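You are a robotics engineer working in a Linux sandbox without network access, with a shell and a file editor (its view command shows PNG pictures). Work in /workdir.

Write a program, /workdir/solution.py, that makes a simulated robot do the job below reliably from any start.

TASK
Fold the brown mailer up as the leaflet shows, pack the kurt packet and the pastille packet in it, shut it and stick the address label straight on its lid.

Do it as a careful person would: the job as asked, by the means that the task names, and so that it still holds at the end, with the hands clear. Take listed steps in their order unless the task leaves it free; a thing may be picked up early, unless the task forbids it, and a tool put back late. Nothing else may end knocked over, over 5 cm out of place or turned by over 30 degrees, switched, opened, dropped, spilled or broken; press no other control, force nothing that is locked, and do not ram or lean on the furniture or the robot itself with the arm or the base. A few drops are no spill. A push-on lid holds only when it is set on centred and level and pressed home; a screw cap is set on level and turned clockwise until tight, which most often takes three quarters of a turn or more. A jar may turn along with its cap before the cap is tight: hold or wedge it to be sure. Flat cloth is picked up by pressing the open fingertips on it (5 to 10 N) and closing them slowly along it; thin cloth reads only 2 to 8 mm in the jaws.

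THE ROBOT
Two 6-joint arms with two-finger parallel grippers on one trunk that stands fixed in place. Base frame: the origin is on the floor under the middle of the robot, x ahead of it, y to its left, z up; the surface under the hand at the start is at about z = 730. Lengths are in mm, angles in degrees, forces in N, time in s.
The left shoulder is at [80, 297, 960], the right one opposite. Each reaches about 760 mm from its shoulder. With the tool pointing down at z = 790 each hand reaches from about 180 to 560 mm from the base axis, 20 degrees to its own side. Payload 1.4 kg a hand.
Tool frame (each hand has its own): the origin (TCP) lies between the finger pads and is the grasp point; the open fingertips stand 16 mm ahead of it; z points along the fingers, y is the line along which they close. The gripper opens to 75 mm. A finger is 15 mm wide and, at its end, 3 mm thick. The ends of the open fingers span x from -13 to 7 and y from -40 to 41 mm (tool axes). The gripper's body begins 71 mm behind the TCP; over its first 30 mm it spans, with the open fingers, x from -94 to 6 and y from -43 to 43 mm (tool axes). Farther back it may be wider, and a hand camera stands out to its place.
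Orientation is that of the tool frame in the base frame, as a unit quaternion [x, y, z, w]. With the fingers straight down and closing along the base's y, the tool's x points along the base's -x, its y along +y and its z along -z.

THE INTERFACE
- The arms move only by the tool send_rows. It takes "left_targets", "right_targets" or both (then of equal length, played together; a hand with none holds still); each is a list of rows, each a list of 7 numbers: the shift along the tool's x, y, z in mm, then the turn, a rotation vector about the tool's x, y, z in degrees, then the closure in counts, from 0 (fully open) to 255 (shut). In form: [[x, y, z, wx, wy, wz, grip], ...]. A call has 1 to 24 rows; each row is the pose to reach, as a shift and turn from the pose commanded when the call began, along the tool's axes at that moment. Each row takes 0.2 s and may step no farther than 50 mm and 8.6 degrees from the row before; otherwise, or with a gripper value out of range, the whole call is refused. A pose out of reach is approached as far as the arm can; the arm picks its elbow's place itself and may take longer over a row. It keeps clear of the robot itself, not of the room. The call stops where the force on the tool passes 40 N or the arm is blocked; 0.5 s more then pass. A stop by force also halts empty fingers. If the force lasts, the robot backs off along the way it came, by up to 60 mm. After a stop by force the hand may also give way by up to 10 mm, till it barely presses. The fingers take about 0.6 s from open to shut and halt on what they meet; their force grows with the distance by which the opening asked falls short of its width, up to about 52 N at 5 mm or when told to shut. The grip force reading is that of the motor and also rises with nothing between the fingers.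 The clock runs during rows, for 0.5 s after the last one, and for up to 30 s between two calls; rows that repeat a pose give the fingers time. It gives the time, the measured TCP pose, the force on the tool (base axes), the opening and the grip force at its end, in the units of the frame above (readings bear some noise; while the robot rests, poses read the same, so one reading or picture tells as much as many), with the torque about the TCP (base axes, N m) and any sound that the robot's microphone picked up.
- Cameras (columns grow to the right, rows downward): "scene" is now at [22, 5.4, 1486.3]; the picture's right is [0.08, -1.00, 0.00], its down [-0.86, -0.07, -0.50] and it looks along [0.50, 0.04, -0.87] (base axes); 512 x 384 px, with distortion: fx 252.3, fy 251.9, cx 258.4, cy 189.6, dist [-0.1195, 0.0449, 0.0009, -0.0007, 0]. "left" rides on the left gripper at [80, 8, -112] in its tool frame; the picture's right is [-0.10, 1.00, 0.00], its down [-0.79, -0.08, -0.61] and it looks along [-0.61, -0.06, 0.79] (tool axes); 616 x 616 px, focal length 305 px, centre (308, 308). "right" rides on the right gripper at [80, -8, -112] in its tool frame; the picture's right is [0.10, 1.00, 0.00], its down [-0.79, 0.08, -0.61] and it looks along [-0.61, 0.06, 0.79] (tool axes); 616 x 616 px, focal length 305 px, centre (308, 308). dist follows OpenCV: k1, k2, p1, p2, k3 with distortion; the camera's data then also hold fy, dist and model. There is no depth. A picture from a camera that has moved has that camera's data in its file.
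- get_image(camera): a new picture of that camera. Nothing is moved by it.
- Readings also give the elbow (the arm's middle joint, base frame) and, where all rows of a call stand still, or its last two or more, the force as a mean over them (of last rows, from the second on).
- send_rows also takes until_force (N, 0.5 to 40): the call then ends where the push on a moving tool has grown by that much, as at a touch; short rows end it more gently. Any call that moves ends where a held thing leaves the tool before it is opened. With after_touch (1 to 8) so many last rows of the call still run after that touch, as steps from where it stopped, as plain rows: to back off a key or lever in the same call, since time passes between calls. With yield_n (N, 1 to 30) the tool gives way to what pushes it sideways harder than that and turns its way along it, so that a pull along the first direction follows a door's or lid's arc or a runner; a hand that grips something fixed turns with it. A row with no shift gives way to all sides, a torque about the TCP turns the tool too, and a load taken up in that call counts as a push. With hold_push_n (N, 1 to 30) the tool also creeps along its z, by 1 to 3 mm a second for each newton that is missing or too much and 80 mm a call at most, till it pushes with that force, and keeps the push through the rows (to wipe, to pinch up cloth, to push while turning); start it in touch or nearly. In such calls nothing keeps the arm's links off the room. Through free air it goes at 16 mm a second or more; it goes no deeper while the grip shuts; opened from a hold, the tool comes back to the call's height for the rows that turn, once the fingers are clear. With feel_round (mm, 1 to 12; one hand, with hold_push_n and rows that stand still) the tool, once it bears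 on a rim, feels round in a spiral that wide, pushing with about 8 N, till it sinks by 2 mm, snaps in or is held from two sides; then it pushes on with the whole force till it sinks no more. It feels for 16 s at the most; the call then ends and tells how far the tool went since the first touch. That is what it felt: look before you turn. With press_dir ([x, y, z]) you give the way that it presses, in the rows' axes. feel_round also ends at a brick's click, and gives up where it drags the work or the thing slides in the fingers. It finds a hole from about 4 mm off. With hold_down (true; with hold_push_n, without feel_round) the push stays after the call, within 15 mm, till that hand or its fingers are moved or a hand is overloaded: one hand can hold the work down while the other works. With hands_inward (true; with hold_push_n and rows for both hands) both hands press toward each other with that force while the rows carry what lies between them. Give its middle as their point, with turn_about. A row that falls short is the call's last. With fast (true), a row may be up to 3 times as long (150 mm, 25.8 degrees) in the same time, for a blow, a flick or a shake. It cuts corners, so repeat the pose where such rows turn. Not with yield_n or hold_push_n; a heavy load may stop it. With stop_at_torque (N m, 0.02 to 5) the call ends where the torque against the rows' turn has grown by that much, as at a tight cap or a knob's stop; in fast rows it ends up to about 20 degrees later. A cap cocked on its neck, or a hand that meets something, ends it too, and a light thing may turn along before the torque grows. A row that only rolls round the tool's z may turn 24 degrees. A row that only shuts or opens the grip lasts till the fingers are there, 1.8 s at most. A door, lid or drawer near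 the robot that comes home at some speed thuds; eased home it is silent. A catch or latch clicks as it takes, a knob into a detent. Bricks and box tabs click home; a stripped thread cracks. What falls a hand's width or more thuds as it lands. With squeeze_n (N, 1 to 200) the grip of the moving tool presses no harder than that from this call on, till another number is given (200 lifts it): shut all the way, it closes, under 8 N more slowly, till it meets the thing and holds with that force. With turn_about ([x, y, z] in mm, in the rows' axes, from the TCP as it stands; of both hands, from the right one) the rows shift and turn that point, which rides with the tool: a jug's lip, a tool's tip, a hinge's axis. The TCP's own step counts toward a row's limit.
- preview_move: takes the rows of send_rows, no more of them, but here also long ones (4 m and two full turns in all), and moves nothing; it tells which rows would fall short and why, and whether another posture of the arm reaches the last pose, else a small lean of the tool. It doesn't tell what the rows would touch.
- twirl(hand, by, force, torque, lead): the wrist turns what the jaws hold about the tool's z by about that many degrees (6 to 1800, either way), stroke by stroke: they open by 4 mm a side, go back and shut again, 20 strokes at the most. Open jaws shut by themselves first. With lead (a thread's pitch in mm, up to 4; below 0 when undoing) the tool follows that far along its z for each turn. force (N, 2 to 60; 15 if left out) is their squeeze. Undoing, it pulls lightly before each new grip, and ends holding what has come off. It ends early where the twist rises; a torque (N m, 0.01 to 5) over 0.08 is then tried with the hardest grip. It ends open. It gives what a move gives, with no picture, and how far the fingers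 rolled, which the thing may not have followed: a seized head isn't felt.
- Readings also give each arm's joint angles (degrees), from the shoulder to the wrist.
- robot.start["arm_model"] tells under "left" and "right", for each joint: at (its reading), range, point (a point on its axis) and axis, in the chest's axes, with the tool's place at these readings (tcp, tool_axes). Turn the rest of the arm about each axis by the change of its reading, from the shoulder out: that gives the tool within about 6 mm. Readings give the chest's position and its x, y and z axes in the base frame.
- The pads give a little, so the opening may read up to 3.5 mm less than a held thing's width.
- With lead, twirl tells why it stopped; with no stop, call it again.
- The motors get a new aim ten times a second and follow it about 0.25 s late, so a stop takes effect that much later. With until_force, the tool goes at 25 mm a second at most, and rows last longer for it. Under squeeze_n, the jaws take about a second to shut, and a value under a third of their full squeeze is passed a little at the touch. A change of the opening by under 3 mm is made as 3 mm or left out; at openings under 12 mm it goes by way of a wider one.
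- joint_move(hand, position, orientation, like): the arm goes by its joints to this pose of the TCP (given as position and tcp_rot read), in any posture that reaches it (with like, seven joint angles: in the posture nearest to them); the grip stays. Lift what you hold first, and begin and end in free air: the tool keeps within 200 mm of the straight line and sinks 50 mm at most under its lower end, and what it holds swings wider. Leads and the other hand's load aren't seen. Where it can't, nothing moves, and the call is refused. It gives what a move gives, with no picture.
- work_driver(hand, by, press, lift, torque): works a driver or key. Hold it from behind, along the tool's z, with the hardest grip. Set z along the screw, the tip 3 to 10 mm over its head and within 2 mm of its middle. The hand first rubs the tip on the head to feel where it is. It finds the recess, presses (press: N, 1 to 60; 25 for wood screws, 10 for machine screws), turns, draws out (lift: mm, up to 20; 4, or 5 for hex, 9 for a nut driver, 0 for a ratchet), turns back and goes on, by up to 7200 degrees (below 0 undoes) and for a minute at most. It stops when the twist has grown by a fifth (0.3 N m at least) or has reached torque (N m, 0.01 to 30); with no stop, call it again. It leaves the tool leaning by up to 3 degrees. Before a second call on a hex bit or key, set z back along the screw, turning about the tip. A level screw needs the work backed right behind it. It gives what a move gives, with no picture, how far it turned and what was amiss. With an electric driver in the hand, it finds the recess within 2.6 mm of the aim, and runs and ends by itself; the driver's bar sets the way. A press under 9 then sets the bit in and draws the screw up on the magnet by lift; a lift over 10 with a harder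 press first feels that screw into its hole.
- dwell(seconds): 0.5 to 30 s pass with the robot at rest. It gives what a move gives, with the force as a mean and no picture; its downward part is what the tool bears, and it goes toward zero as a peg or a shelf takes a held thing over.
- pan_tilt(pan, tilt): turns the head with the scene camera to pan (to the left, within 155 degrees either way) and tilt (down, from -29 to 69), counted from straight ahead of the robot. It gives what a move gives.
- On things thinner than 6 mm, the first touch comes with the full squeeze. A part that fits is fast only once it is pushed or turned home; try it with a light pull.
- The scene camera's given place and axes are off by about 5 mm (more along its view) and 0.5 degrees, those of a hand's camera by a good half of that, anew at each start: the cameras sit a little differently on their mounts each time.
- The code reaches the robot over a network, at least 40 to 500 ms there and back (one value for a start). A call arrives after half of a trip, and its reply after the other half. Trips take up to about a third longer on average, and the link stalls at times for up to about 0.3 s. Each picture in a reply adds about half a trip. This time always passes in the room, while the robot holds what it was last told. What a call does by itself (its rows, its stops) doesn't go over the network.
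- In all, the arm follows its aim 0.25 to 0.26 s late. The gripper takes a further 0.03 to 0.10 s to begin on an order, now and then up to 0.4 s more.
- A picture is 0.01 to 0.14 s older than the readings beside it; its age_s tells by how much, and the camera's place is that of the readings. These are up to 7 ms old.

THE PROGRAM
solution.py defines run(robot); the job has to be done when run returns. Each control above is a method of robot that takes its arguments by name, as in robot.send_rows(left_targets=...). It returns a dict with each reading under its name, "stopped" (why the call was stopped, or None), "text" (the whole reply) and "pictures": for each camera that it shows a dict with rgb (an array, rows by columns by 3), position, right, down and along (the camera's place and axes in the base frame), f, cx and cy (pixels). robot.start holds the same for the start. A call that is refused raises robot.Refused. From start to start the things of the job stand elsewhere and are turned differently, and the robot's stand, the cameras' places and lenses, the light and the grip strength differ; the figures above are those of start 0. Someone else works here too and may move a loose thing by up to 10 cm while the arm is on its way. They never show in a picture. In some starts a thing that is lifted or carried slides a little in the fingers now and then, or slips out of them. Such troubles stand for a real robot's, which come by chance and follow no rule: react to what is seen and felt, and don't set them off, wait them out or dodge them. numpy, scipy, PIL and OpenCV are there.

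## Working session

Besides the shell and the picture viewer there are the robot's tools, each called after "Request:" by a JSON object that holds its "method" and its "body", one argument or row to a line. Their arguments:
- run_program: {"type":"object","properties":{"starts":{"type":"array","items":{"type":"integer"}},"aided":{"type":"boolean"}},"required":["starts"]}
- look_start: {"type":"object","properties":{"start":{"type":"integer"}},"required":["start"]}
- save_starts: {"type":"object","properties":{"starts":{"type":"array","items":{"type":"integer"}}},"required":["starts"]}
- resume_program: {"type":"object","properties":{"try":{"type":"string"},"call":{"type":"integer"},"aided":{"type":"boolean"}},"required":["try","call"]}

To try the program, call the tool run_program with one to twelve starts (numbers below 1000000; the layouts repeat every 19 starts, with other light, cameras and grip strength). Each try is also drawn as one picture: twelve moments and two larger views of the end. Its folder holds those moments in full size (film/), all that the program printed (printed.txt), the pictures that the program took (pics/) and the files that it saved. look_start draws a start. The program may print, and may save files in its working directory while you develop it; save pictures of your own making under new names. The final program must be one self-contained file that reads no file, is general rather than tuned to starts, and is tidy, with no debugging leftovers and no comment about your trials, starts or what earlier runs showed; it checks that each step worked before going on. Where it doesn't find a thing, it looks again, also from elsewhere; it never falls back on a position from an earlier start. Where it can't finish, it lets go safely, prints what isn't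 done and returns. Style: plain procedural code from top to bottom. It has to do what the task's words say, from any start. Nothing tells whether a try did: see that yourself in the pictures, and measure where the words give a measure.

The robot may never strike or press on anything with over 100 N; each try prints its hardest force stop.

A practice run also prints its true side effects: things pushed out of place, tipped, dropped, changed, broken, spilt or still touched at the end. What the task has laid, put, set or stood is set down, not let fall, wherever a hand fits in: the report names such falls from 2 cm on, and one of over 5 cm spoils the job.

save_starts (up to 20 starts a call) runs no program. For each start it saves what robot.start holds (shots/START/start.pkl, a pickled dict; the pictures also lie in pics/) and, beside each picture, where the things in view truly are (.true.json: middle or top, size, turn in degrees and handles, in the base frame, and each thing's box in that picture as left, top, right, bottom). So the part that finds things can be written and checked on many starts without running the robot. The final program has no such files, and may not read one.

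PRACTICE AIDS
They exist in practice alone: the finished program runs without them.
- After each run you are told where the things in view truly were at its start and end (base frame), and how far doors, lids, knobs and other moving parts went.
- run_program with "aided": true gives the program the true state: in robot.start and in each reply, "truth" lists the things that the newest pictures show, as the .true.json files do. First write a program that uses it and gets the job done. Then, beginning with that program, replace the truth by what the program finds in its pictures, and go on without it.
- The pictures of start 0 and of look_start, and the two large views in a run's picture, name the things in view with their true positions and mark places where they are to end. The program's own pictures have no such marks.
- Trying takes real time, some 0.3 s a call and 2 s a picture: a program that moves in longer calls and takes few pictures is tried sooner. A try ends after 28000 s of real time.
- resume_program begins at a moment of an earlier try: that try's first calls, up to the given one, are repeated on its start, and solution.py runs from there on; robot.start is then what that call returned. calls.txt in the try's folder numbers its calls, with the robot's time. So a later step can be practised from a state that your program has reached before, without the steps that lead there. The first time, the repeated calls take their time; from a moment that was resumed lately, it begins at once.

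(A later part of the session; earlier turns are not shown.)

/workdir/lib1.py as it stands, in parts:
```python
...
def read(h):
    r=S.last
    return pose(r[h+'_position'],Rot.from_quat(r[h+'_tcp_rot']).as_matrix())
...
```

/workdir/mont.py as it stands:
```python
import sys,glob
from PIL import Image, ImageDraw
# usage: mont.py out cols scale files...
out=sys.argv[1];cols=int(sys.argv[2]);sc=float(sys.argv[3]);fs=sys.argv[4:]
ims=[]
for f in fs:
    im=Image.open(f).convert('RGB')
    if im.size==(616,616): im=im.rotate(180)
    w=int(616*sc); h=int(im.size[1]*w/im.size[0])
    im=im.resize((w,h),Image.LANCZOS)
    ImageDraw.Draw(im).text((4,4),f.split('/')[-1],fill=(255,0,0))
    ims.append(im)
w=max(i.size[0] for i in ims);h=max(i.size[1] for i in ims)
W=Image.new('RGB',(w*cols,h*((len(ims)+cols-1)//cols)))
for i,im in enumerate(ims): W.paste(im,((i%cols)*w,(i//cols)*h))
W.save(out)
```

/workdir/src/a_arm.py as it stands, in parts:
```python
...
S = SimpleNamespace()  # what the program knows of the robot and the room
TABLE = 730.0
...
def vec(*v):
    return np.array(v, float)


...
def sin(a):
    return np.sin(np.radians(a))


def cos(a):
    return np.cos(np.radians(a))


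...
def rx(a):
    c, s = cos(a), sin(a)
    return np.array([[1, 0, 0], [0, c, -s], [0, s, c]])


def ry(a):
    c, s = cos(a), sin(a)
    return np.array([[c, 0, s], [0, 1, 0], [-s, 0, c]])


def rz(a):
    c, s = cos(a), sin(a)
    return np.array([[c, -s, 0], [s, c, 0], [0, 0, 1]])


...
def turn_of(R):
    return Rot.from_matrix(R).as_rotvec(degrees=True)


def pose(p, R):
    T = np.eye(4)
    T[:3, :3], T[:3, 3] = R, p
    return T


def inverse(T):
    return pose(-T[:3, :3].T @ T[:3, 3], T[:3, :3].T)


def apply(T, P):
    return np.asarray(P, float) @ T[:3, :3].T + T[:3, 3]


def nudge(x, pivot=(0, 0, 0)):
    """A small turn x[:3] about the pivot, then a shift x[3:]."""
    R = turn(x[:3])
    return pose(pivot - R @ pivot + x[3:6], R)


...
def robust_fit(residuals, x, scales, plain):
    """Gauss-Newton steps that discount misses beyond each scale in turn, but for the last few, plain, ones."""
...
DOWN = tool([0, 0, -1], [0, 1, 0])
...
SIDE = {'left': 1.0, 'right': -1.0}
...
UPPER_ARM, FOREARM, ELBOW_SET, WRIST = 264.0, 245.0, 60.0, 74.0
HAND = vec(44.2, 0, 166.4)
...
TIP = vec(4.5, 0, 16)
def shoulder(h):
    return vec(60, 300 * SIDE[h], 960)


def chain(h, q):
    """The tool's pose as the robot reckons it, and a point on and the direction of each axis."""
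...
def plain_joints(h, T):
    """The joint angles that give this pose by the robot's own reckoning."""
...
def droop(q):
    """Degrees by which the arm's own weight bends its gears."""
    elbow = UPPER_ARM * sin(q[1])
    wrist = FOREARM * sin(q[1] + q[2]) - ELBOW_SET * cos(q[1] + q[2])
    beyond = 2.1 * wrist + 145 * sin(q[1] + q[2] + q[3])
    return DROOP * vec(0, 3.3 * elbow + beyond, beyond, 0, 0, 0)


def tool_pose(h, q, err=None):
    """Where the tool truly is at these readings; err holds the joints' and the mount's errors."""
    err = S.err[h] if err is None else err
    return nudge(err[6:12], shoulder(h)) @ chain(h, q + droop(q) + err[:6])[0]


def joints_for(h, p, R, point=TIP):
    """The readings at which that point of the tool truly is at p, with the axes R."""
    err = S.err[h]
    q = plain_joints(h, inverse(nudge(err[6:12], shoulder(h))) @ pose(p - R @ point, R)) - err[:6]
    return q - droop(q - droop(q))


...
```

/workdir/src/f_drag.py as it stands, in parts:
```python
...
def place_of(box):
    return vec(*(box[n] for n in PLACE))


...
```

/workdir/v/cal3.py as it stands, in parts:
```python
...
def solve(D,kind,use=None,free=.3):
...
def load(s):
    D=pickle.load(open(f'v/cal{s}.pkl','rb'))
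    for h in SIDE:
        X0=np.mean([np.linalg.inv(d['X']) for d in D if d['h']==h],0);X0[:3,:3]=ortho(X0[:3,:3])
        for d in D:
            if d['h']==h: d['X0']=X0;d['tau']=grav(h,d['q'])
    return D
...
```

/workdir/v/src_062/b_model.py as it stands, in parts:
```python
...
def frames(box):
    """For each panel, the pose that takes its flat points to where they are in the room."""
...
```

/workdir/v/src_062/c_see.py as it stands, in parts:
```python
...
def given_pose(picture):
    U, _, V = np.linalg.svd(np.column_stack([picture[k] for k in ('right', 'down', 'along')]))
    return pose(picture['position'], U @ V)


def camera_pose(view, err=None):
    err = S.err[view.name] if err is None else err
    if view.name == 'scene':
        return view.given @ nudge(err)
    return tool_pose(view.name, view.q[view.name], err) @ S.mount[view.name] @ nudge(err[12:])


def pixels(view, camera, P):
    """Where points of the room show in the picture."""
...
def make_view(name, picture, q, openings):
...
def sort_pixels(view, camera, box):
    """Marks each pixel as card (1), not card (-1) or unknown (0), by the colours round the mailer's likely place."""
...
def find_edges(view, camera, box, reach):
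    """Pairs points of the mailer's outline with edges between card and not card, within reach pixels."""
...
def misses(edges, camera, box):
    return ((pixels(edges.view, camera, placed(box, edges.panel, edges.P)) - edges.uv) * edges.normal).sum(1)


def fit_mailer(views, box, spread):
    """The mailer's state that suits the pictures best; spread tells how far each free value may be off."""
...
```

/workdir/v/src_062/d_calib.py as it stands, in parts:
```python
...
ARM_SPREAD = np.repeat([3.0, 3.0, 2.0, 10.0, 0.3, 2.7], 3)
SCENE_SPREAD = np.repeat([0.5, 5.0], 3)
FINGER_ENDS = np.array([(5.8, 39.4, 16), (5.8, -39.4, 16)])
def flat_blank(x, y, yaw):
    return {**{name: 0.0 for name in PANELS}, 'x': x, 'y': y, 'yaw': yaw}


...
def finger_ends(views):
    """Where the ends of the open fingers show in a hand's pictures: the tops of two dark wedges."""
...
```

```bash
cd /workdir; cat lg.sh mk.sh; for s in 204 207; do echo == $s; cut -c1-200 runs/063_start$s/log.txt | head -60; done
```

```text
cut -c1-${2:-190} $(ls -d runs/*start$1 | tail -1)/log.txt | sed 's/  */ /g; s/\[ /[/g'
cd /workdir; cat src/[a-y]_*.py src/dev.py ${1:-exp.py} > solution.py; python3 -m py_compile solution.py
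== 204
shares [1.0, 1.0, 1.0, 0.99, 1.0, 0.97, 0.99, 0.93, 0.93, 0.87, 0.97, 0.67, 0.98, 0.83, 0.85]
places [410. -15.  -4.] {'right': array([430.,  50., -90.]), 'left': array([430., -35., -90.])}
park kurt packet [347. 298. 751.] [320. 360. 751.]
park pastille packet [523. 163. 748.] [530. 380. 748.]
stroke to [342.5 -66.  -44.3]
  LOOK 1 t64 share 0.79 x 349±0.2(356) y -69±0.1(-69) yaw -50±0.0(-50)
stroke to [407.4 -16.4  -4.9]
  LOOK 2 t72 share 0.82 x 404±0.3(409) y -3±0.1(-5) yaw -15±0.1(-15)
stroke to [408.6 -14.8  -4.2]
  LOOK 3 t80 share 0.82 x 416±0.2(421) y -6±0.2(-9) yaw -10±0.1(-10)
CHECKPOINT ready 79.9
    {}
  overrun 4.0
  TEXT 97.7 ['stopped in row 13 (left hand): the force on the tool passed its limit at 40 N (the readings are from after the stop); the commanded pose is now the measured one']
  overrun 34.0
  LOOK 4 t116 share 0.73 x 413±0.6(420) y -42±0.3(-45) yaw -8±0.1(-8) back -5±0.8(-0) lid 19±1.3(6) tuck -7±1.2(0)
  LOOK 5 t129 share 0.83 x 408±0.6(420) y -52±0.3(-55) yaw -9±0.1(-9) back 17±0.9(6) lid -4±1.3(6) tuck -1±1.2(1)
CHECKPOINT lift 129.1
    {tuck1, B6, lid6, F1}
  felt 101.0
  LOOK 6 t151 share 0.65 x 415±0.5(420) y -53±0.4(-55) yaw -8±0.1(-8) back 8±0.5(6) lid 3±0.7(4)
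  FAILED front 1.2
  felt 100.0
  LOOK 7 t172 share 0.63 x 415±0.5(420) y -53±0.3(-55) yaw -7±0.1(-8) back 9±0.5(6) lid 3±0.7(5)
  FAILED front 1.1
  felt 100.0
  LOOK 8 t194 share 0.65 x 415±0.5(420) y -53±0.3(-55) yaw -7±0.1(-8) back 9±0.5(6) lid 2±0.7(4)
  FAILED front 1.0
GAVE UP check 193.5 None
== 207
shares [1.0, 0.98, 0.98, 0.99, 0.96, 0.95, 0.95, 0.98, 1.0, 0.92, 0.98, 0.81, 0.92, 0.88, 0.93]
places [410. -40.  -4.] {'right': array([430.,  50., -90.]), 'left': array([430., -35., -90.])}
park pastille packet [409. 273. 748.] [420. 390. 748.]
stroke to [406.2 -39.8  -5. ]
  LOOK 1 t53 share 0.85 x 389±0.2(389) y -34±0.3(-40) yaw -23±0.1(-24)
stroke to [409.6 -39.9  -4.4]
  LOOK 2 t61 share 0.91 x 402±0.2(403) y -31±0.1(-37) yaw -11±0.1(-11)
CHECKPOINT ready 61.2
    {}
  overrun 8.0
  LOOK 3 t86 share 0.98 x 401±0.3(403) y -29±0.2(-37) yaw -10±0.1(-11) back 13±0.4(12) lid 5±0.7(7) tuck 1±0.7(1)
CHECKPOINT lift 86.2
    {tuck1, B12, lid7}
  felt 65.0
  LOOK 4 t109 share 0.84 x 404±0.4(405) y -29±0.3(-35) yaw -10±0.1(-11) back 13±0.5(11) lid 2±0.7(5)
CHECKPOINT front 109.1
    {F67, B11, feR-1, lid5, feL-1}
  TEXT 115.2 ['stopped in row 5 (right hand): the force on the tool passed its limit at 40 N (the readings are from after the stop); the commanded pose is now the measured one']
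  FAILED stop stopped in row 5 (right hand): the force on the tool passed its limit at 40 N (the readings are from after the stop); the commanded pose is now the measured one 115.2
  LOOK 5 t121 share 0.82 x 396±0.3(397) y -30±0.1(-37) yaw -11±0.1(-11) back 11±0.5(10) lid 3±0.9(6) tuck 1±0.8(0)
  FAILED back 9.8
  LOOK 6 t136 share 0.94 x 393±0.3(397) y -27±0.2(-34) yaw -11±0.1(-11) back 36±0.8(34) lid 5±1.3(7) tuck 1±0.9(0)
CHECKPOINT stand 136.0
    {F67, B34, feR-1, feL-1, lid7}
  LOOK 7 t150 share 0.93 x 393±0.4(397) y -28±0.1(-34) yaw -11±0.1(-11) back 50±0.6(45) lid -0±1.1(5) tuck -4±1.0(-0)
CHECKPOINT back 149.9
    {F67, B45, feR-1, feL-1, lid5}
  TEXT 160.4 ["left hand out of reach, approached as far as the arm can: row 5 (row 5: the arm would meet the robot's body; short by 11.0 mm and 4.0 degrees)"]
  TEXT 164.8 ['left hand out of reach, approached as far as the arm can: row 8 (row 8: joint 6 at its end (1 is at the shoulder); short by 17.0 mm and 9.0 degrees)']
  LOOK 8 t166 share 0.08 x 399±0.8(371) y 70±1.6(-41) yaw -67±0.3(-27) back 22±0.4(22)
  FAILED place
  TEXT 169.1 ['left hand out of reach, approached as far as the arm can: row 5 (row 5: the arm would meet the other arm; short by 43.0 mm and 13.0 degrees)']
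  TEXT 172.5 ['left hand out of reach, approached as far as the arm can: row 2 (row 2: the arm would meet the other arm; short by 20.0 mm and 1.0 degrees)']
  TEXT 173.6 ['left hand out of reach, approached as far as the arm can: row 2 (row 2: the arm would meet the other arm; short by 12.0 mm and 2.0 degrees)']
  TEXT 174.5 ['left hand out of reach, approached as far as the arm can: row 1 (row 1: the arm would meet the other arm; short by 13.0 mm and 0.0 degrees)']
  LOOK 9 t176 share 0.09 x 379±0.6(371) y 47±1.5(-41) yaw -71±0.4(-27) back 26±0.2(26)
CHECKPOINT carry 175.7
    {feL-1, feR-1, F68}
  TEXT 178.6 ['left hand out of reach, approached as far as the arm can: row 1 (row 1: the arm would meet the other arm; short by 24.0 mm and 3.0 degrees)']
  TEXT 181.4 ['right hand out of reach, approached as far as the arm can: row 10 (row 10: joint 4 at its end (1 is at the shoulder); short by 4.0 mm and 1.0 degrees)']
  TEXT 182.3 ['right hand out of reach, approached as far as the arm can: row 1 (row 1: joint 4 at its end (1 is at the shoulder); short by 16.0 mm and 0.0 degrees)']
beyond reach right [511.9 -79.7 850. ] [11.8 80.5 12.3 91.5 48.2 -7.4]
beyond reach right [524.1 -78.8 850. ] [11.5 81.  12.3 91.9 47.2 -8.1]
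beyond reach right [524.1 -78.8 765. ] [11.5 84.1 12.3 88.8 47.2 -8.1]
beyond reach right [524.1 -78.8 765. ] [11.5 87.  12.3 85.9 47.2 -8.1]
beyond reach right [524.1 -78.8 765. ] [11.5 89.9 12.3 83.  47.2 -8.1]
  TEXT 183.2 ['right hand out of reach, approached as far as the arm can: row 1 (row 1: the arm would meet the other arm; short by 16.0 mm and 0.0 degrees)']
beyond reach right [516.  -55.2 745. ] [12.8 91.  12.3 80.6 47.2 -6.2]
beyond reach right [516.  -55.2 745. ] [14.  92.  12.3 78.3 47.2 -4.5]
beyond reach right [509.5 -36.3 740. ] [16.1 92.6 12.3 75.6 47.4 -1.5]
beyond reach right [508.4 -42.9 740. ] [15.5 92.6 12.3 76.3 47.3 -2.4]
beyond reach right [506.1 -47.9 740. ] [15.  92.6 12.3 76.7 47.3 -3.1]
beyond reach right [501.1 -51.7 746. ] [14.8 91.9 12.3 77.6 47.3 -3.4]
  TEXT 184.2 ['right hand out of reach, approached as far as the arm can: row 1 (row 1: the arm would meet the other arm; short by 18.0 mm and 1.0 degrees)']
  TEXT 185.1 ['right hand out of reach, approached as far as the arm can: row 1 (row 1: the arm would meet the other arm; short by 42.0 mm and 3.0 degrees)']
  TEXT 186.1 ['left hand out of reach, approached as far as the arm can: row 1 (row 1: the arm would meet the other arm; short by 42.0 mm and 8.0 degrees)']
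  LOOK 10 t187 share 0.08 x 361±1.7(371) y 29±1.7(-41) yaw -59±0.6(-27)
  FAILED right front ear -1.1
  FAILED right back ear 0.3
  TEXT 189.4 ['left hand out of reach, approached as far as the arm can: row 1 (row 1: the arm would meet the other arm; short by 8.0 mm and 0.0 degrees)', 'right hand out of reach, approached as far 
```

```bash
cd /workdir; ls runs/063_start207 runs/063_start207/film runs/063_start207/pics | head -80; sed -n 55,75p runs/063_start207/calls.txt | cut -c1-260
```

```text
runs/063_start207:
calls.txt
film
film.png
log.txt
look01.jpg
look01.pkl
look02.jpg
look02.pkl
look03.jpg
look03.pkl
look04.jpg
look04.pkl
look05.jpg
look05.pkl
look06.jpg
look06.pkl
look07.jpg
look07.pkl
look08.jpg
look08.pkl
look09.jpg
look09.pkl
look10.jpg
look10.pkl
pics
printed.txt
solution.py

runs/063_start207/film:
00_0s.png
01_15s.png
02_37s.png
03_53s.png
04_67s.png
05_86s.png
06_99s.png
07_115s.png
08_136s.png
09_159s.png
10_176s.png
11_193s.png

runs/063_start207/pics:
000_left.json
000_left.png
000_right.json
000_right.png
000_scene.json
000_scene.png
002_scene.json
002_scene.png
004_left.json
004_left.png
005_right.json
005_right.png
008_left.json
008_left.png
009_right.json
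009_right.png
011_left.json
011_left.png
012_right.json
012_right.png
015_left.json
015_left.png
016_right.json
016_right.png
018_left.json
018_left.png
019_right.json
019_right.png
022_left.json
022_left.png
023_right.json
023_right.png
025_left.json
025_left.png
026_right.json
026_right.png
55 99.2 s send_rows
56 101.7 s send_rows
57 106.0 s send_rows
58 108.0 s send_rows
59 109.1 s send_rows
60 109.4 s get_image
61 109.7 s get_image
62 110.0 s get_image
63 113.6 s send_rows
64 115.2 s send_rows
65 117.7 s send_rows
66 118.6 s joint_move
67 119.6 s joint_move
68 120.7 s send_rows
69 121.0 s get_image
70 121.3 s get_image
71 121.6 s get_image
72 124.1 s send_rows
73 126.2 s send_rows
74 131.8 s send_rows
75 133.1 s send_rows
```

```bash
cd /workdir; python3 mont.py v/m.png 3 0.8 runs/063_start207/film/07_115s.png runs/063_start207/film/09_159s.png runs/063_start204/film/0[67]*.png runs/063_start190/film/0[89]*.png; ls runs/063_start204/film runs/063_start190/film; grep -a -B3 -A3 "stopped in" runs/063_start190/log.txt runs/063_start196/log.txt | cut -c1-220
```

```text
runs/063_start190/film:
00_0s.png
01_17s.png
02_48s.png
03_69s.png
04_88s.png
05_100s.png
06_128s.png
07_152s.png
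08_181s.png
09_203s.png
10_231s.png
11_253s.png

runs/063_start204/film:
00_0s.png
01_14s.png
02_39s.png
03_58s.png
04_72s.png
05_80s.png
06_98s.png
07_116s.png
08_129s.png
09_151s.png
10_173s.png
11_194s.png
runs/063_start190/log.txt-  LOOK 10 t216 share 0.69 x 435±0.2(438) y 35±0.3(35) yaw -89±0.1(-89)
runs/063_start190/log.txt-CHECKPOINT earsR 216.2
runs/063_start190/log.txt-    {beR87, F52, feR87, B31, lid3}
runs/063_start190/log.txt:  TEXT 226.4 ['stopped in row 4 (right hand): the force on the tool passed its limit at 41 N (the readings are from after the stop); the commanded pose is now the measured one']
runs/063_start190/log.txt:  FAILED stop stopped in row 4 (right hand): the force on the tool passed its limit at 41 N (the readings are from after the stop); the commanded pose is now the measured one 226.4
runs/063_start190/log.txt-  LOOK 11 t231 share 0.36 x 463±0.3(422) y 59±1.6(36) yaw -91±0.2(-90)
runs/063_start190/log.txt-  FAILED right outer 0.0
runs/063_start190/log.txt-  LOOK 12 t252 share 0.57 x 455±0.1(459) y 47±0.5(47) yaw -90±0.1(-90)
--
runs/063_start196/log.txt-  LOOK 7 t164 share 0.76 x 411±0.4(415) y -11±0.1(-7) yaw -5±0.1(-5) back 49±0.7(48) lid -1±1.3(-1) tuck -7±1.2(-1)
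runs/063_start196/log.txt-CHECKPOINT back 164.0
runs/063_start196/log.txt-    {F67, B48, feR-1, feL-1, lid-1}
runs/063_start196/log.txt:  TEXT 174.3 ['stopped in row 4 (left hand): the force on the tool passed its limit at 40 N (the readings are from after the stop); the commanded pose is now the measured one']
runs/063_start196/log.txt:GAVE UP an arm met something 174.3 stopped in row 4 (left hand): the force on the tool passed its limit at 40 N (the readings are from after the stop); the commanded pose is now the measured one
```

View /workdir/v/m.png

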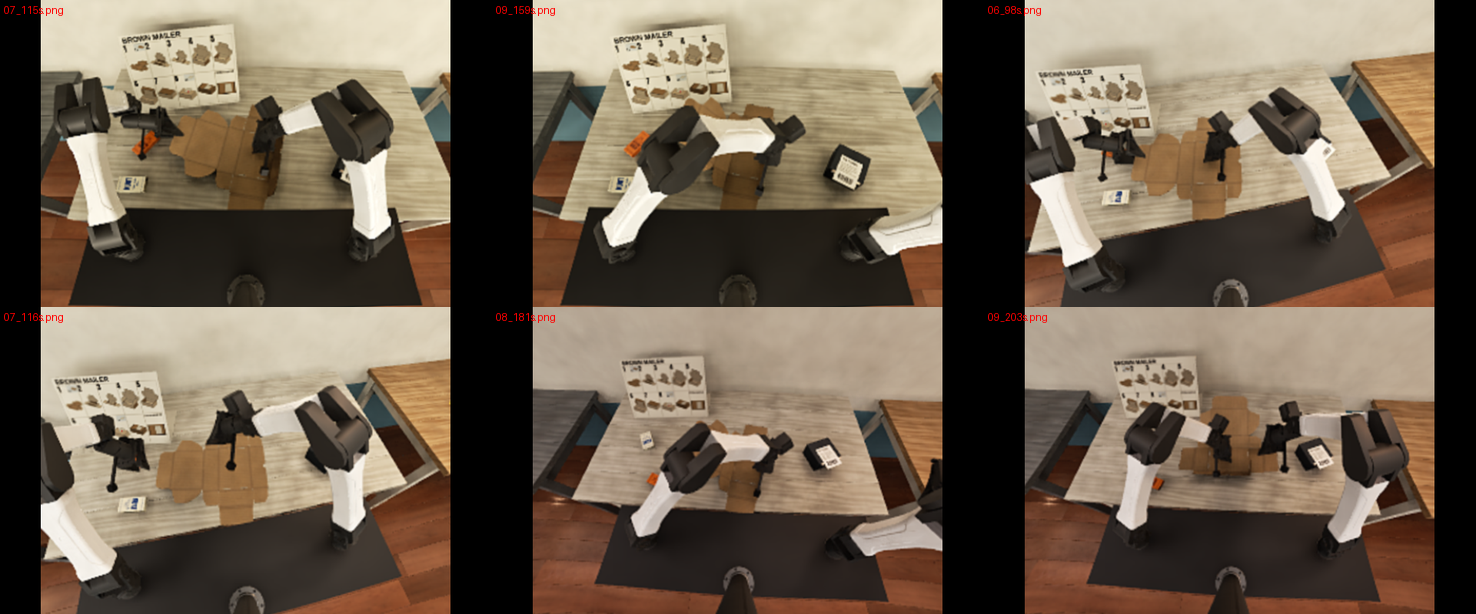

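```bash
cd /workdir; cat v/load.py; cat v/th5.py | head -30; cat > v/acc.py <<'E'
import sys,glob,pickle
exec(open('/workdir/v/load.py').read())
def load_look(f):
    V,S.err,S.mount,fit,t,spread=pickle.load(open(f,'rb'))
    for v in V:
        soft=cv2.GaussianBlur(v.rgb.astype(np.float32),(0,0),0.5 if v.name=='scene' else 0.8)+4
        v.red=np.log(soft[...,0]/soft[...,2]);v.light=np.log(soft.mean(2))
    return V,fit,t,spread
if __name__=='__main__':
  for d in sys.argv[1:]:
    print(d)
    for f in sorted(glob.glob(d+'/look*.pkl'))[:int(os.environ.get('N',8))]:
        V,fit,t,spread=load_look(f)
        b,_,sh=fit_mailer([V[0]],t,{'x':8,'y':8,'yaw':2})
        out='%s gauge %s sh%.2f'%(f[-6:-4],(place_of(b)-place_of(t)).round(1),sh)
        for v in V[1:]:
            cam=camera_pose(v);T=tool_pose(v.name,v.q[v.name]);piv=apply(T,TIP);sort_pixels(v,cam,b);tot=np.eye(4)
            for reach in(14,8,4):
                e=find_edges(v,cam,b,reach)
                if len(e.panel)<30: break
                r=least_squares(lambda x:np.r_[misses(e,nudge(x,piv)@cam,b),x*0.08],np.zeros(6),loss='cauchy',f_scale=reach/6,max_nfev=12)
                cam=nudge(r.x,piv)@cam;tot=nudge(r.x,piv)@tot
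            out+=' | %s n%3d d%s r%s'%(v.name[0],len(e.panel),(apply(tot,piv)-piv).round(0).astype(int),turn_of(tot[:3,:3]).round(1))
        print(out)
E
python3 v/acc.py runs/063_start{204,207,190,198}
```

```text
import os,glob,sys;os.chdir('/workdir')
for _f in sorted(glob.glob('src/[a-y]_*.py'))+['src/dev.py']: exec(compile(open(_f).read(),_f,'exec'))
say=print
exec(open('v/load.py').read())
import json,pickle
from PIL import Image
L=pickle.load(open('v/layouts.pkl','rb'))
def load_view(f):
    j=json.load(open(f[:-4]+'.json'));name=f.split('_')[-1][:-4]
    rgb=np.array(Image.open(f).convert('RGB'));soft=cv2.GaussianBlur(rgb.astype(np.float32),(0,0),0.5 if name=='scene' else 0.8)+4
    j=j.get('camera',j)
    return SimpleNamespace(name='scene',real=name,rgb=rgb,given=given_pose({k:np.array(j[k]) for k in('position','right','down','along')}),dist=j.get('dist'),focal=vec(j['f'],j.get('fy',j['f'])),centre=vec(j['cx'],j['cy'])-.5,red=np.log(soft[...,0]/soft[...,2]),light=np.log(soft.mean(2)),hidden=np.zeros(rgb.shape[:2],bool))
S.err={'scene':np.zeros(6)}
if __name__=='__main__':
  for d in sorted(glob.glob('runs/063*')):
    v=load_view(d+'/pics/002_scene.png');s=int(d.split('start')[1]);row=[]
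    for name in LOOKS:
        t=L[s%19][name.replace('label','address label')];z=TABLE+LOOKS[name].height;reach=LOOKS[name].reach
        xs,ys=(np.arange(-reach-20,reach+20,1.0)+c for c in t['centre'][:2]);keep=LOOKS[name].tint
        a,f=match_print(v,name,z,xs,ys,t['yaw']+np.arange(-4,5,2.));LOOKS[name].tint=(-9,9);b,f2=match_print(v,name,z,xs,ys,t['yaw']+np.arange(-4,5,2.));LOOKS[name].tint=keep
        P=laid(np.mgrid[-15:16:5,-40:41:5].reshape(2,-1).T,np.r_[f2.top[:2],f2.yaw]);red=sample(v.red,pixels(v,camera_pose(v),np.insert(P,2,z,axis=1)))-table_colour(v)[0]
        row.append('%s %.2f/%.2f red %.2f..%.2f'%(name[:4],a,b,*np.percentile(red,[5,60])))
    print(s,'table %.2f'%table_colour(v)[0],*row)
runs/063_start204
01 gauge [-6.5  1.9 -0.1] sh0.98 | l n201 d[0 2 0] r[-0.  -0.1  0.4] | r n148 d[ 1 -1 -3] r[-0.7  0.2  0.2]
02 gauge [-6.2  2.2  0.1] sh0.99 | l n193 d[-1  2  0] r[-0.6 -0.   0.1] | r n144 d[ 2  1 -4] r[-1.2  0.2 -0.4]
03 gauge [-6.2  3.1  0.4] sh0.99 | l n151 d[ 2  4 -2] r[-0.6  0.2  0.3] | r n161 d[ 2  2 -2] r[-0.9  0.5 -0.2]
04 gauge [-6.6  3.3  0.4] sh0.99 | l n 83 d[ 0  1 -1] r[-1.   0.4  0.2] | r n131 d[ 1  5 -6] r[-1.5  0.3  0.2]
05 gauge [-7.3  3.3  0.6] sh0.99 | l n140 d[-2  5 -2] r[-0.9 -0.4  0.2] | r n127 d[ 0  4 -5] r[-1.4  0.3  0.2]
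06 gauge [-6.8  3.5  0.1] sh0.99 | l n111 d[-2  1 -3] r[ 0.  -0.1 -0.1] | r n133 d[0 4 0] r[-1.   0.4 -0.3]
07 gauge [-6.7  3.3  0.3] sh0.99 | l n110 d[-2  1 -3] r[ 0.1 -0.1 -0. ] | r n129 d[-1  4  0] r[-1.   0.4 -0.3]
08 gauge [-6.7  3.3  0.5] sh0.99 | l n109 d[-2  1 -3] r[ 0.2 -0.1 -0. ] | r n130 d[-1  5  0] r[-1.   0.4 -0.4]
runs/063_start207
01 gauge [-0.9  6.6  0.4] sh1.00 | l n200 d[ 5  4 -1] r[-0.3  0.4 -0.2] | r n134 d[ 0 -1 -1] r[-0.3 -0.1 -0.4]
02 gauge [-1.   6.3  0.1] sh1.00 | l n161 d[ 7  4 -2] r[-0.5  0.5 -0.5] | r n158 d[0 1 0] r[-0.4  0.1 -0.3]
03 gauge [-1.2  7.   0. ] sh0.99 | l n130 d[4 6 0] r[-0.4 -0.2 -0.4] | r n114 d[ 1  0 -1] r[-0.5  0.1 -0.6]
04 gauge [-2.6  6.7  0.9] sh0.99 | l n 96 d[ 0  2 -4] r[ 0.1  0.5 -0.6] | r n107 d[-2  0 -3] r[ 0.3 -0.3  0.1]
05 gauge [-2.8  7.7  0.5] sh1.00 | l n129 d[3 5 2] r[ 0.9 -0.4 -0.2] | r n145 d[-4 -1 -2] r[ 0.8 -0.4  0.2]
06 gauge [-2.2  7.3  0.1] sh0.98 | l n128 d[4 6 4] r[-0.3  0.5 -0.7] | r n108 d[ 0  0 -1] r[-0.5  0.1 -0.5]
07 gauge [-2.2  7.2  0.1] sh1.00 | l n 84 d[ 1 15 -1] r[-0.8 -0.4 -0.5] | r n123 d[-1  2  0] r[-0.5  0.3 -0.1]
08 gauge [27.7 -8.2  0.7] sh0.70 | l n142 d[4 0 0] r[-2.4 -0.4 -0.3] | r n 63 d[-17  16 -21] r[ -6.9 -11.3  -3.4]
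runs/063_start190
01 gauge [-6.1  1.  -0.2] sh0.99 | l n154 d[ 0  1 -2] r[0.4 0.  0.3] | r n141 d[ 3 -2 -2] r[-0.2  0.4  0.2]
02 gauge [-6.1  0.6 -0.7] sh0.99 | l n170 d[ 0  2 -2] r[ 0.2 -0.3  0.2] | r n120 d[ 3 -1 -3] r[-0.6  0.5 -0. ]
03 gauge [-6.4  1.3 -0.3] sh0.99 | l n161 d[ 2  0 -2] r[-0.3  0.  -0.4] | r n158 d[ 4  0 -1] r[-0.4  0.6 -0.1]
04 gauge [-6.1  1.2 -0.1] sh0.99 | l n155 d[ 1  0 -2] r[-0.3 -0.1 -0.3] | r n159 d[4 1 0] r[-0.4  0.7 -0. ]
05 gauge [-6.7  1.9  0.1] sh0.99 | l n134 d[ 0  4 -1] r[-0.1 -0.6  0. ] | r n117 d[ 4  1 -4] r[-0.8  0.6  0.3]
06 gauge [-6.9  1.9 -0.6] sh0.99 | l n 91 d[-1  2 -4] r[0.2 0.  0. ] | r n106 d[-8  4  9] r[-2.1  0.  -1.3]
07 gauge [-5.9  1.5 -0.5] sh0.99 | l n135 d[-4  5  4] r[-0.  -0.3  0. ] | r n112 d[ 4  3 -3] r[-1.   0.5  0.2]
08 gauge [-6.2  1.6 -0.6] sh0.99 | l n 78 d[ 1  6 -1] r[-0.  -0.8 -0.2] | r n120 d[2 4 0] r[-1.   0.7  0.2]
runs/063_start198
01 gauge [-1.7  0.6 -0.3] sh0.99 | l n130 d[ 5  0 -3] r[-0.3  0.6 -0.5] | r n137 d[ 1  1 -2] r[-0.5  0.3 -0.2]
02 gauge [-1.2  0.7 -0.2] sh0.99 | l n126 d[11  3 -2] r[-0.6  0.6 -0.3] | r n151 d[ 1  3 -3] r[-0.8  0.1 -0.2]
03 gauge [-1.3  0.9 -0.2] sh0.99 | l n110 d[ 5 10  8] r[-0.1  0.6  0.3] | r n117 d[ 1 -1 -5] r[-0.5 -0.2  0.5]
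04 gauge [-1.2  0.2 -0.3] sh1.00 | l n115 d[9 9 6] r[-0.4  0.7 -0.2] | r n117 d[ 1 -1 -5] r[-0.5 -0.1  0.5]
05 gauge [-1.1  0.7 -0.3] sh0.99 | l n105 d[4 9 7] r[-0.   0.4  0.2] | r n119 d[ 0  0 -5] r[-0.6 -0.2  0.2]
06 gauge [-1.3  0.3 -0.4] sh0.98 | l n112 d[4 8 7] r[-0.2  0.4  0.2] | r n119 d[ 1  0 -5] r[-0.5 -0.1  0.3]
07 gauge [-1.3  0.8 -0.5] sh1.00 | l n116 d[9 9 6] r[-0.3  0.6 -0.3] | r n117 d[ 0  0 -5] r[-0.6 -0.1  0.1]
08 gauge [-1.   0.5 -0.5] sh0.99 | l n106 d[5 9 7] r[-0.1  0.5  0.3] | r n120 d[ 1 -1 -5] r[-0.5 -0.3  0.4]
```

```bash
cd /workdir; cat runs/063_start198/pics/004_left.json; python3 -c "
import pickle;L=pickle.load(open('v/layouts.pkl','rb'));print(L[8]['brown mailer'])"; ls runs/063_start198/pics | tr '\n' ' ' | cut -c1-900; echo; cat runs/063_start198/printed.txt | head; ls v | tr '\n' ' '
```

```text
{"position": [323.4, 93.0, 1023.8], "right": [0.2722, 0.9622, 0.002], "down": [0.6954, -0.1982, 0.6909], "along": [0.6652, -0.1867, -0.723], "f": 304.6, "cx": 308.0, "cy": 308.0, "age_s": 0.026}{'name': 'brown mailer', 'centre': [452.0, -290.0, 731.0], 'size': [196.0, 128.0, 3.0], 'yaw': 11.0, 'tilt': 0, 'foot_top_z': [730.0, 733.0], 'box': [0, 244, 161, 371]}
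000_left.json 000_left.png 000_right.json 000_right.png 000_scene.json 000_scene.png 002_scene.json 002_scene.png 004_left.json 004_left.png 005_right.json 005_right.png 008_left.json 008_left.png 009_right.json 009_right.png 011_left.json 011_left.png 012_right.json 012_right.png 015_left.json 015_left.png 016_right.json 016_right.png 018_left.json 018_left.png 019_right.json 019_right.png 021_left.json 021_left.png 022_right.json 022_right.png 025_left.json 025_left.png 026_right.json 026_right.png 030_left.json 030_left.png 035_left.json 035_left.png 037_scene.json 037_scene.png 039_left.json 039_left.png 042_left.json 042_left.png 047_left.json 047_left.png 049_scene.json 049_scene.png 051_left.json 051_left.png 054_left.json 054_left.png 059_left.json 059_left.png 061_scene.json 061_scene.png 063_left.json 063_left.png 066_left.json 066_left.png 071_left.json 071_left.png 073_scene.

a.jpg a.png acc.py b.png c.png cal1.py cal16.pkl cal16.png cal2.py cal3.py cal35.pkl cal35.png cal54.pkl cal54.png caltest.py caltest2.py cam1.py col.py d1.py d2.py dry.py f_drag_040.py flex.py fr.py g_fold_040.py g_fold_innerfirst.py gripmap.py h_pack_060.py h_pack_tuckfirst.py hand_shape.py inbox.py label1.py lay.png lay.py layouts.pkl lid2.py lidkin.py load.py m.png mkcal.py mock.py p.png scenes0.png scenes1.png scenes2.png src_062 survey21.pkl survey22.pkl survey24.pkl survey26.pkl survey27.pkl survey28.pkl survey29.pkl survey37.pkl t.jpg t1.py t2.py t3.py t4.py t5.py t6.py t7.py t8.py th5.py tips.png tips.py tips2.py tuck3.py tuck4.py 
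```

```bash
cd /workdir; cat > v/ba1.py <<'E'
import sys,glob,pickle,json
exec(open('/workdir/v/acc.py').read().split("if __name__")[0])
from PIL import Image
L=pickle.load(open('v/layouts.pkl','rb'))
def pic(f):
    j=json.load(open(f[:-4]+'.json'));j={k:(np.array(v) if isinstance(v,list) else v) for k,v in j.items()};j['rgb']=np.array(Image.open(f).convert('RGB'));return j
def sight(v,box,cam):
    piv=(cam@inverse(S.mount[v.name]))[:3,3] if v.name in SIDE else cam[:3,3];sort_pixels(v,cam,box)
    for reach in(14,8,4,3):
        e=find_edges(v,cam,box,reach)
        if len(e.panel)<40: return None
        r=least_squares(lambda x:np.r_[misses(e,nudge(x,piv)@cam,box),x*0.03],np.zeros(6),loss='cauchy',f_scale=reach/6,max_nfev=12)
        cam=nudge(r.x,piv)@cam
    m=misses(e,cam,box);ok=abs(m)<1.5
    J=np.column_stack([(misses(e,cam@nudge(d),box)-m)/0.01 for d in 0.01*np.eye(6)])[ok]
    return SimpleNamespace(name=v.name,q=v.q[v.name] if v.name in SIDE else None,given=v.given,C=inverse(frames(box)['base'])@cam,H=J.T@J,n=ok.sum(),rms=np.sqrt((m[ok]**2).mean()),share=ok.sum()/max(len(e.expected),1))
for d in sys.argv[1:]:
    s=int(d.split('start')[1]);looks=sorted(glob.glob(d+'/look*.pkl'))
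    if not looks: continue
    V,fit,t,_=load_look(looks[0]);P=sorted(glob.glob(d+'/pics/*.png'));m=L[s%19]['brown mailer'];box=flat_blank(*m['centre'][:2],m['yaw'])
    rest_q={h:joints_for(h,vec(170,510*SIDE[h],985),rz(25*SIDE[h])@DOWN) for h in SIDE}
    sc=make_view('scene',pic(d+'/pics/002_scene.png'),rest_q,{h:75 for h in SIDE});box=fit_mailer([sc],box,{'x':8,'y':8,'yaw':2})[0]
    hand=[f for f in P[3:] if 'scene' not in f][:14];out=[];groups=[(box,flat_blank(*m['centre'][:2],m['yaw']))];views=[sc]
    for a,b in zip(hand[::2],hand[1::2]):
        pics={'left':pic(a),'right':pic(b)};q={h:plain_joints(h,given_pose(pics[h])@inverse(S.mount[h])) for h in SIDE}
        views+=[make_view(h,pics[h],q,{h:75 for h in SIDE}) for h in SIDE]
    ends={h:finger_ends([v for v in views if v.name==h]) for h in SIDE}
    for v in views:
        o=sight(v,box,camera_pose(v))
        if o: o.g=0;out.append(o)
    for f in looks:
        V,fit,t,spread=load_look(f);b,_,sh=fit_mailer([V[0]],t,{'x':8,'y':8,'yaw':2})
        if sh<.93: continue
        groups.append((b,t))
        for v in V:
            o=sight(v,b,camera_pose(v))
            if o: o.g=len(groups)-1;out.append(o)
    lens={v.name:SimpleNamespace(dist=None,focal=v.focal,centre=v.centre) for v in views[1:]}
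    pickle.dump((out,groups,ends,lens,S.mount,S.err),open('v/ba_%d.pkl'%s,'wb'));print(s,len(out),len(groups),np.median([o.rms for o in out]),np.median([o.share for o in out]))
E
time (python3 v/ba1.py runs/063_start{190,191,196,197,198,199} & python3 v/ba1.py runs/063_start{203,204,205,207}; wait)
```

```text
203 75 21 0.5098688658620819 0.9340659340659341
204 39 9 0.4159044633590922 0.9705882352941176
205 56 15 0.46464435960973954 0.9394144636224602
207 38 9 0.46741118102163964 0.9648109655659267
190 48 12 0.4357410272178277 0.9651401230348599
191 51 13 0.4649808367875829 0.9537366548042705
196 18 2 0.4652879368223798 0.971620587550321
197 57 15 0.4277282259249166 0.9764705882352941
198 39 9 0.43657271035019507 0.9688888888888889
199 33 7 0.5043062000818754 0.8403755868544601
real	0m25.125s
user	0m45.197s
sys	0m0.575s
```

```bash
cd /workdir; cat > v/ba2.py <<'E'
import sys,glob,pickle
exec(open('/workdir/v/load.py').read())
def chain2(h,q,x):
    s=SIDE[h];R1=rz(-s*q[0]);R2=R1@ry(q[1]);R3=R2@ry(q[2]);R4=R3@ry(q[3]);R5=R4@rx(-s*(q[4]-90));R6=R5@rz(-s*q[5])
    p=shoulder(h)+R1[:,0]*(20+x[0])+R2[:,2]*(UPPER_ARM+x[1])+R3@[-ELBOW_SET,0,FOREARM+x[2]]+R4[:,2]*(WRIST+x[3])
    return pose(p+R6@HAND,R6)
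def grav(h,q):
    T,P,axes=chain(h,q);c=apply(T,(-44,0,-90))
    return np.array([np.cross(axes[k],c-P[k])[2]*-1 for k in range(6)])/100
VAR={'base':(0,[]),'droop':(2,[1,1]),'wrist':(3,[1,1,1]),'gain':(6,[1.5]*6),'links':(4,[3]*4),'sign':(6,[.5]*6),'harm':(12,[1.5]*12),'harm2':(12,[.7]*12)}
def model(h,q,e,x,var):
    dq=droop(q)+e[:6];links=np.zeros(4);i=0
    for v in var:
        p=x[i:i+VAR[v][0]];i+=VAR[v][0]
        if v=='droop': dq=dq+droop(q)*vec(0,p[0],p[1],0,0,0)
        if v=='wrist': dq=dq+np.r_[0,0,0,p]*grav(h,q)
        if v=='gain': dq=dq+p*np.radians(q-vec(30,45,70,30,90,0))
        if v=='links': links=p
        if v=='sign': dq=dq+p*np.tanh(grav(h,q)*10)
        if v=='harm': dq=dq+p[:6]*sin(q)+p[6:]*cos(q)
        if v=='harm2': dq=dq+p[:6]*sin(2*q)+p[6:]*cos(2*q)
    return nudge(e[6:12],shoulder(h))@chain2(h,q+dq,links)@S.mount[h]@nudge(e[12:])
def dlog(A,B): D=inverse(A)@B;return np.r_[turn_of(D[:3,:3]),D[:3,3]]
def run(s,var,use=lambda o:True):
    out,groups,ends,lens,S.mount,err=pickle.load(open('v/ba_%d.pkl'%s,'rb'));nx=sum(VAR[v][0] for v in var);sx=np.array([a for v in var for a in VAR[v][1]],float)
    for o in out:
        cov=np.linalg.inv(o.H+1e-6*np.eye(6))*1.5**2+(np.diag([.08]*3+[.3]*3)**2 if o.name!='scene' else np.diag([.01]*3+[.1]*3)**2);o.W=np.linalg.cholesky(np.linalg.inv(cov)).T
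    x0=np.r_[err['left'],err['right'],err['scene'],np.zeros(2*nx),np.ravel([place_of(g[0]) for g in groups])];k0=42+2*nx
    def delta(o,x):
        b=x[k0+3*o.g:k0+3*o.g+3];B=pose([b[0],b[1],TABLE],rz(b[2]));i=int(o.name=='right')
        cam=o.given@nudge(x[36:42]) if o.name=='scene' else model(o.name,o.q,x[18*i:18*i+18],x[42+nx*i:42+nx*i+nx],var)
        return dlog(cam,B@o.C),cam
    used=[o for o in out if o.name=='scene' or use(o)]
    def res(x):
        r=[o.W@delta(o,x)[0] for o in used]
        r+=[2*(pixels(lens[h],S.mount[h]@nudge(x[18*i+12:18*i+18]),FINGER_ENDS)-ends[h]).ravel() for i,h in enumerate(SIDE)]
        return np.concatenate(r+[x[:42]/np.r_[ARM_SPREAD,ARM_SPREAD,SCENE_SPREAD],x[42:k0]/np.r_[sx,sx]])
    x=robust_fit(res,x0,(10,3,2),8+k0);rows=[]
    for o in out:
        if o.name=='scene': continue
        d,cam=delta(o,x);tip=apply(inverse(S.mount[o.name]),TIP);A=np.hstack([np.radians(np.cross(np.eye(3),tip).T),np.eye(3)])
        Pr=np.linalg.inv(np.vstack([np.eye(6)[:3],A]));Pr=Pr@np.diag([1]*3+[25]*3)@Pr.T;I=o.W.T@o.W;dd=np.linalg.solve(I+np.linalg.inv(Pr),I@d)
        rows.append((o.g,o.name,cam[:3,:3]@(A@dd),cam[:3,:3]@dd[:3],np.linalg.norm(o.W@d),o.q))
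    return x,rows,np.log1p((res(x)/3)**2).sum()*9
if __name__=='__main__':
  for s in map(int,sys.argv[2:]):
    line='%d'%s
    for name in sys.argv[1].split(','):
        var=[v for v in name.split('+') if v!='cal'];x,rows,c=run(s,var,(lambda o:o.g==0) if 'cal' in name else (lambda o:True))
        e=np.array([np.linalg.norm(r[2]) for r in rows if r[0]>0]);line+=' | %s %.0f e%.1f/%.1f'%(name,c,np.median(e),np.percentile(e,90))
    print(line,flush=True)
E
A=cal+base,base,droop,wrist,gain,links,sign,harm,harm2
time (python3 v/ba2.py $A 190 191 197 198 > v/o1 & python3 v/ba2.py $A 203 204 205 207 > v/o2; wait); cat v/o1 v/o2
```

```text
190 | cal+base 217 e3.1/5.7 | base 543 e1.6/4.6 | droop 539 e1.6/4.6 | wrist 493 e1.5/4.1 | gain 475 e1.7/3.9 | links 509 e1.6/3.8 | sign 507 e1.5/4.2 | harm 468 e1.6/4.0 | harm2 470 e1.6/4.1
191 | cal+base 166 e2.9/3.6 | base 536 e1.8/2.8 | droop 531 e1.9/2.8 | wrist 495 e1.7/2.7 | gain 490 e1.6/3.0 | links 499 e1.5/2.8 | sign 514 e1.7/2.7 | harm 473 e1.5/3.0 | harm2 469 e1.4/2.9
197 | cal+base 273 e3.4/6.1 | base 684 e1.6/4.5 | droop 681 e1.6/4.5 | wrist 658 e1.5/4.8 | gain 653 e1.5/4.7 | links 664 e1.6/4.5 | sign 668 e1.6/4.6 | harm 634 e1.4/4.7 | harm2 631 e1.4/4.7
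198 | cal+base 164 e5.6/7.7 | base 387 e1.8/5.0 | droop 359 e1.9/5.2 | wrist 335 e1.9/4.9 | gain 303 e1.5/5.0 | links 325 e1.7/5.3 | sign 367 e2.0/4.9 | harm 288 e1.3/4.8 | harm2 291 e1.6/4.7
203 | cal+base 398 e5.3/9.8 | base 1492 e2.0/6.6 | droop 1454 e2.0/6.1 | wrist 1388 e2.0/7.0 | gain 1364 e2.0/5.9 | links 1399 e1.8/7.7 | sign 1447 e2.0/6.4 | harm 1314 e1.8/6.0 | harm2 1315 e1.9/5.8
204 | cal+base 166 e3.1/4.8 | base 372 e1.6/2.5 | droop 367 e1.5/2.6 | wrist 347 e1.6/2.4 | gain 319 e1.5/2.4 | links 350 e1.1/2.9 | sign 351 e1.6/2.4 | harm 301 e1.5/2.6 | harm2 296 e1.4/2.6
205 | cal+base 287 e3.9/10.2 | base 794 e1.9/6.1 | droop 780 e1.7/5.9 | wrist 763 e1.9/6.7 | gain 764 e1.9/6.3 | links 753 e1.9/6.7 | sign 769 e1.8/6.1 | harm 725 e1.8/4.9 | harm2 716 e1.9/5.0
207 | cal+base 211 e3.6/9.3 | base 530 e1.7/6.3 | droop 525 e1.7/6.3 | wrist 494 e1.7/6.7 | gain 479 e1.5/6.3 | links 492 e1.7/6.5 | sign 523 e1.7/6.3 | harm 475 e1.5/6.3 | harm2 476 e1.4/6.2
real	1m19.806s
user	2m34.044s
sys	0m0.100s
```

```bash
cd /workdir; cat > v/ba3.py <<'E'
exec(open('/workdir/v/ba2.py').read().split("if __name__")[0])
np.set_printoptions(precision=2)
for name in sys.argv[1].split(','):
  for s in map(int,sys.argv[2:]):
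    var=name.split('+');x,rows,c=run(s,var);nx=sum(VAR[v][0] for v in var);print(name,s,int(c),x[42:42+nx],x[42+nx:42+2*nx])
    if name=='base': print('   ',x[:12].round(1),x[18:30].round(1))
E
(python3 v/ba3.py base,wrist+droop 190 191 197 198 204 207 > v/o1 & python3 v/ba3.py gain,links 190 191 197 198 204 207 > v/o2; wait); cat v/o1 v/o2 | sed 's/  */ /g'
```

```text
base 190 543 [] []
 [-0.2 -0.2 0.9 -1.9 -1.5 -3.4 -0.1 -0.5 0.1 -1.9 3.1 3.1] [-0.9 -0.1 0.6 3.2 -1.3 4. 0.2 -0.8 -0.4 9. 2.8 -2.4]
base 191 536 [] []
 [ 0.4 -0.3 0.3 -0.8 0.6 -1.1 0.1 -0.4 -0.2 2.2 1.9 1.6] [-0.6 -1.1 0.3 -1.2 -0.9 -4.8 -0.2 0. -0.3 -7. 6. -0.6]
base 197 683 [] []
 [ 0.1 -0.6 -0.2 -0.9 1. -0.1 -0. -0.5 -0. -2. 2.4 -2.7] [ 0.2 -0.6 1. 4.1 1.2 -2.8 0.4 -0.7 0.1 24.5 6. -5.3]
base 198 386 [] []
 [-0.2 1.3 -0.2 0. -1.3 3.6 0.4 -1. 0.1 4.8 2.8 7.3] [-0.8 -0.9 0.9 -0.1 -1.4 -0.8 -0.6 -0.5 -0.4 4.3 1. -0.1]
base 204 372 [] []
 [-0.6 -0.3 1.5 0.4 -1.8 2.2 0.4 -1.4 0.3 3. 2.2 -3.2] [ 0.3 -0.9 0.6 2.2 0.1 1.8 -0.3 -0.8 0.1 5.8 -2.6 -3.7]
base 207 530 [] []
 [-0.5 -1.3 0. 3.6 0.3 -0.9 0. 0.4 0.2 11.1 0.8 -5.4] [ -0.8 -1.1 1.4 -5.5 -2.8 1.3 -0.4 0.2 -0.3 -14.4 4.1 7. ]
wrist+droop 190 491 [ 0.81 0.45 0.05 0.39 -0.63] [ 0.39 0.4 0.02 -0.2 -0.45]
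wrist+droop 191 489 [ 0.54 0.88 0.01 -0.28 0.34] [ 0.65 0.33 0.01 0.61 -0.95]
wrist+droop 197 657 [ 0.38 0.14 0.01 -0.13 0.22] [0.58 0.37 0.03 0.19 0.03]
wrist+droop 198 326 [ 0.75 0.14 0. -1.55 0.47] [0.74 0.32 0.02 0.22 0.2 ]
wrist+droop 204 341 [ 0.59 0.25 0.02 0.47 -0.33] [ 0. 0.97 0.02 -0.71 -0.13]
wrist+droop 207 493 [ 0.77 0.48 -0.01 -0. -0.02] [ 0.28 -0.18 0.01 -0.17 -0.36]
gain 190 474 [-0.33 0.26 0.08 -0.79 -0.08 -0.16] [-0.04 0.01 -0.08 -0.59 -0.23 -0.06]
gain 191 489 [-0.34 -0.23 0.17 -0.18 -0.61 0.07] [-0.05 0.46 0.05 -0.51 -0.13 -0.03]
gain 197 652 [-0.09 -0.15 -0.11 -0.46 -0.05 -0.07] [-0.43 0.09 0.12 -0.36 -0.35 -0.1 ]
gain 198 302 [-0.11 -1.54 -0.13 -0.5 -0.15 0. ] [-0.13 0.63 0.46 -0.56 -0.25 -0.22]
gain 204 318 [ 0.07 0.41 0.18 -0.45 -0.16 -0.11] [-0.78 -0.49 0.36 0.24 -0.57 -0.05]
gain 207 478 [ 0.24 0.3 0.21 -0.57 -0.33 -0.06] [-0.47 -0.21 0.08 -0.27 0.05 -0.05]
links 190 508 [-3.13 0.23 1.82 -5.89] [ 0.92 0.55 0.21 -1.39]
links 191 499 [-0.65 0.41 2.62 -3.25] [-0.71 1.02 1.62 -3.93]
links 197 664 [-0.03 1.46 -0.67 -2.52] [-2.33 1.33 0.93 -2.41]
links 198 325 [ 4.7 -1.9 3.55 -3.22] [-2.06 2.07 2.35 -4.14]
links 204 349 [-2.54 1.31 2.84 -2.42] [ 0.12 2.56 -0.28 3.08]
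links 207 491 [-0.5 0.73 3.37 -3.95] [-0.1 0.86 0.38 -1.05]
```

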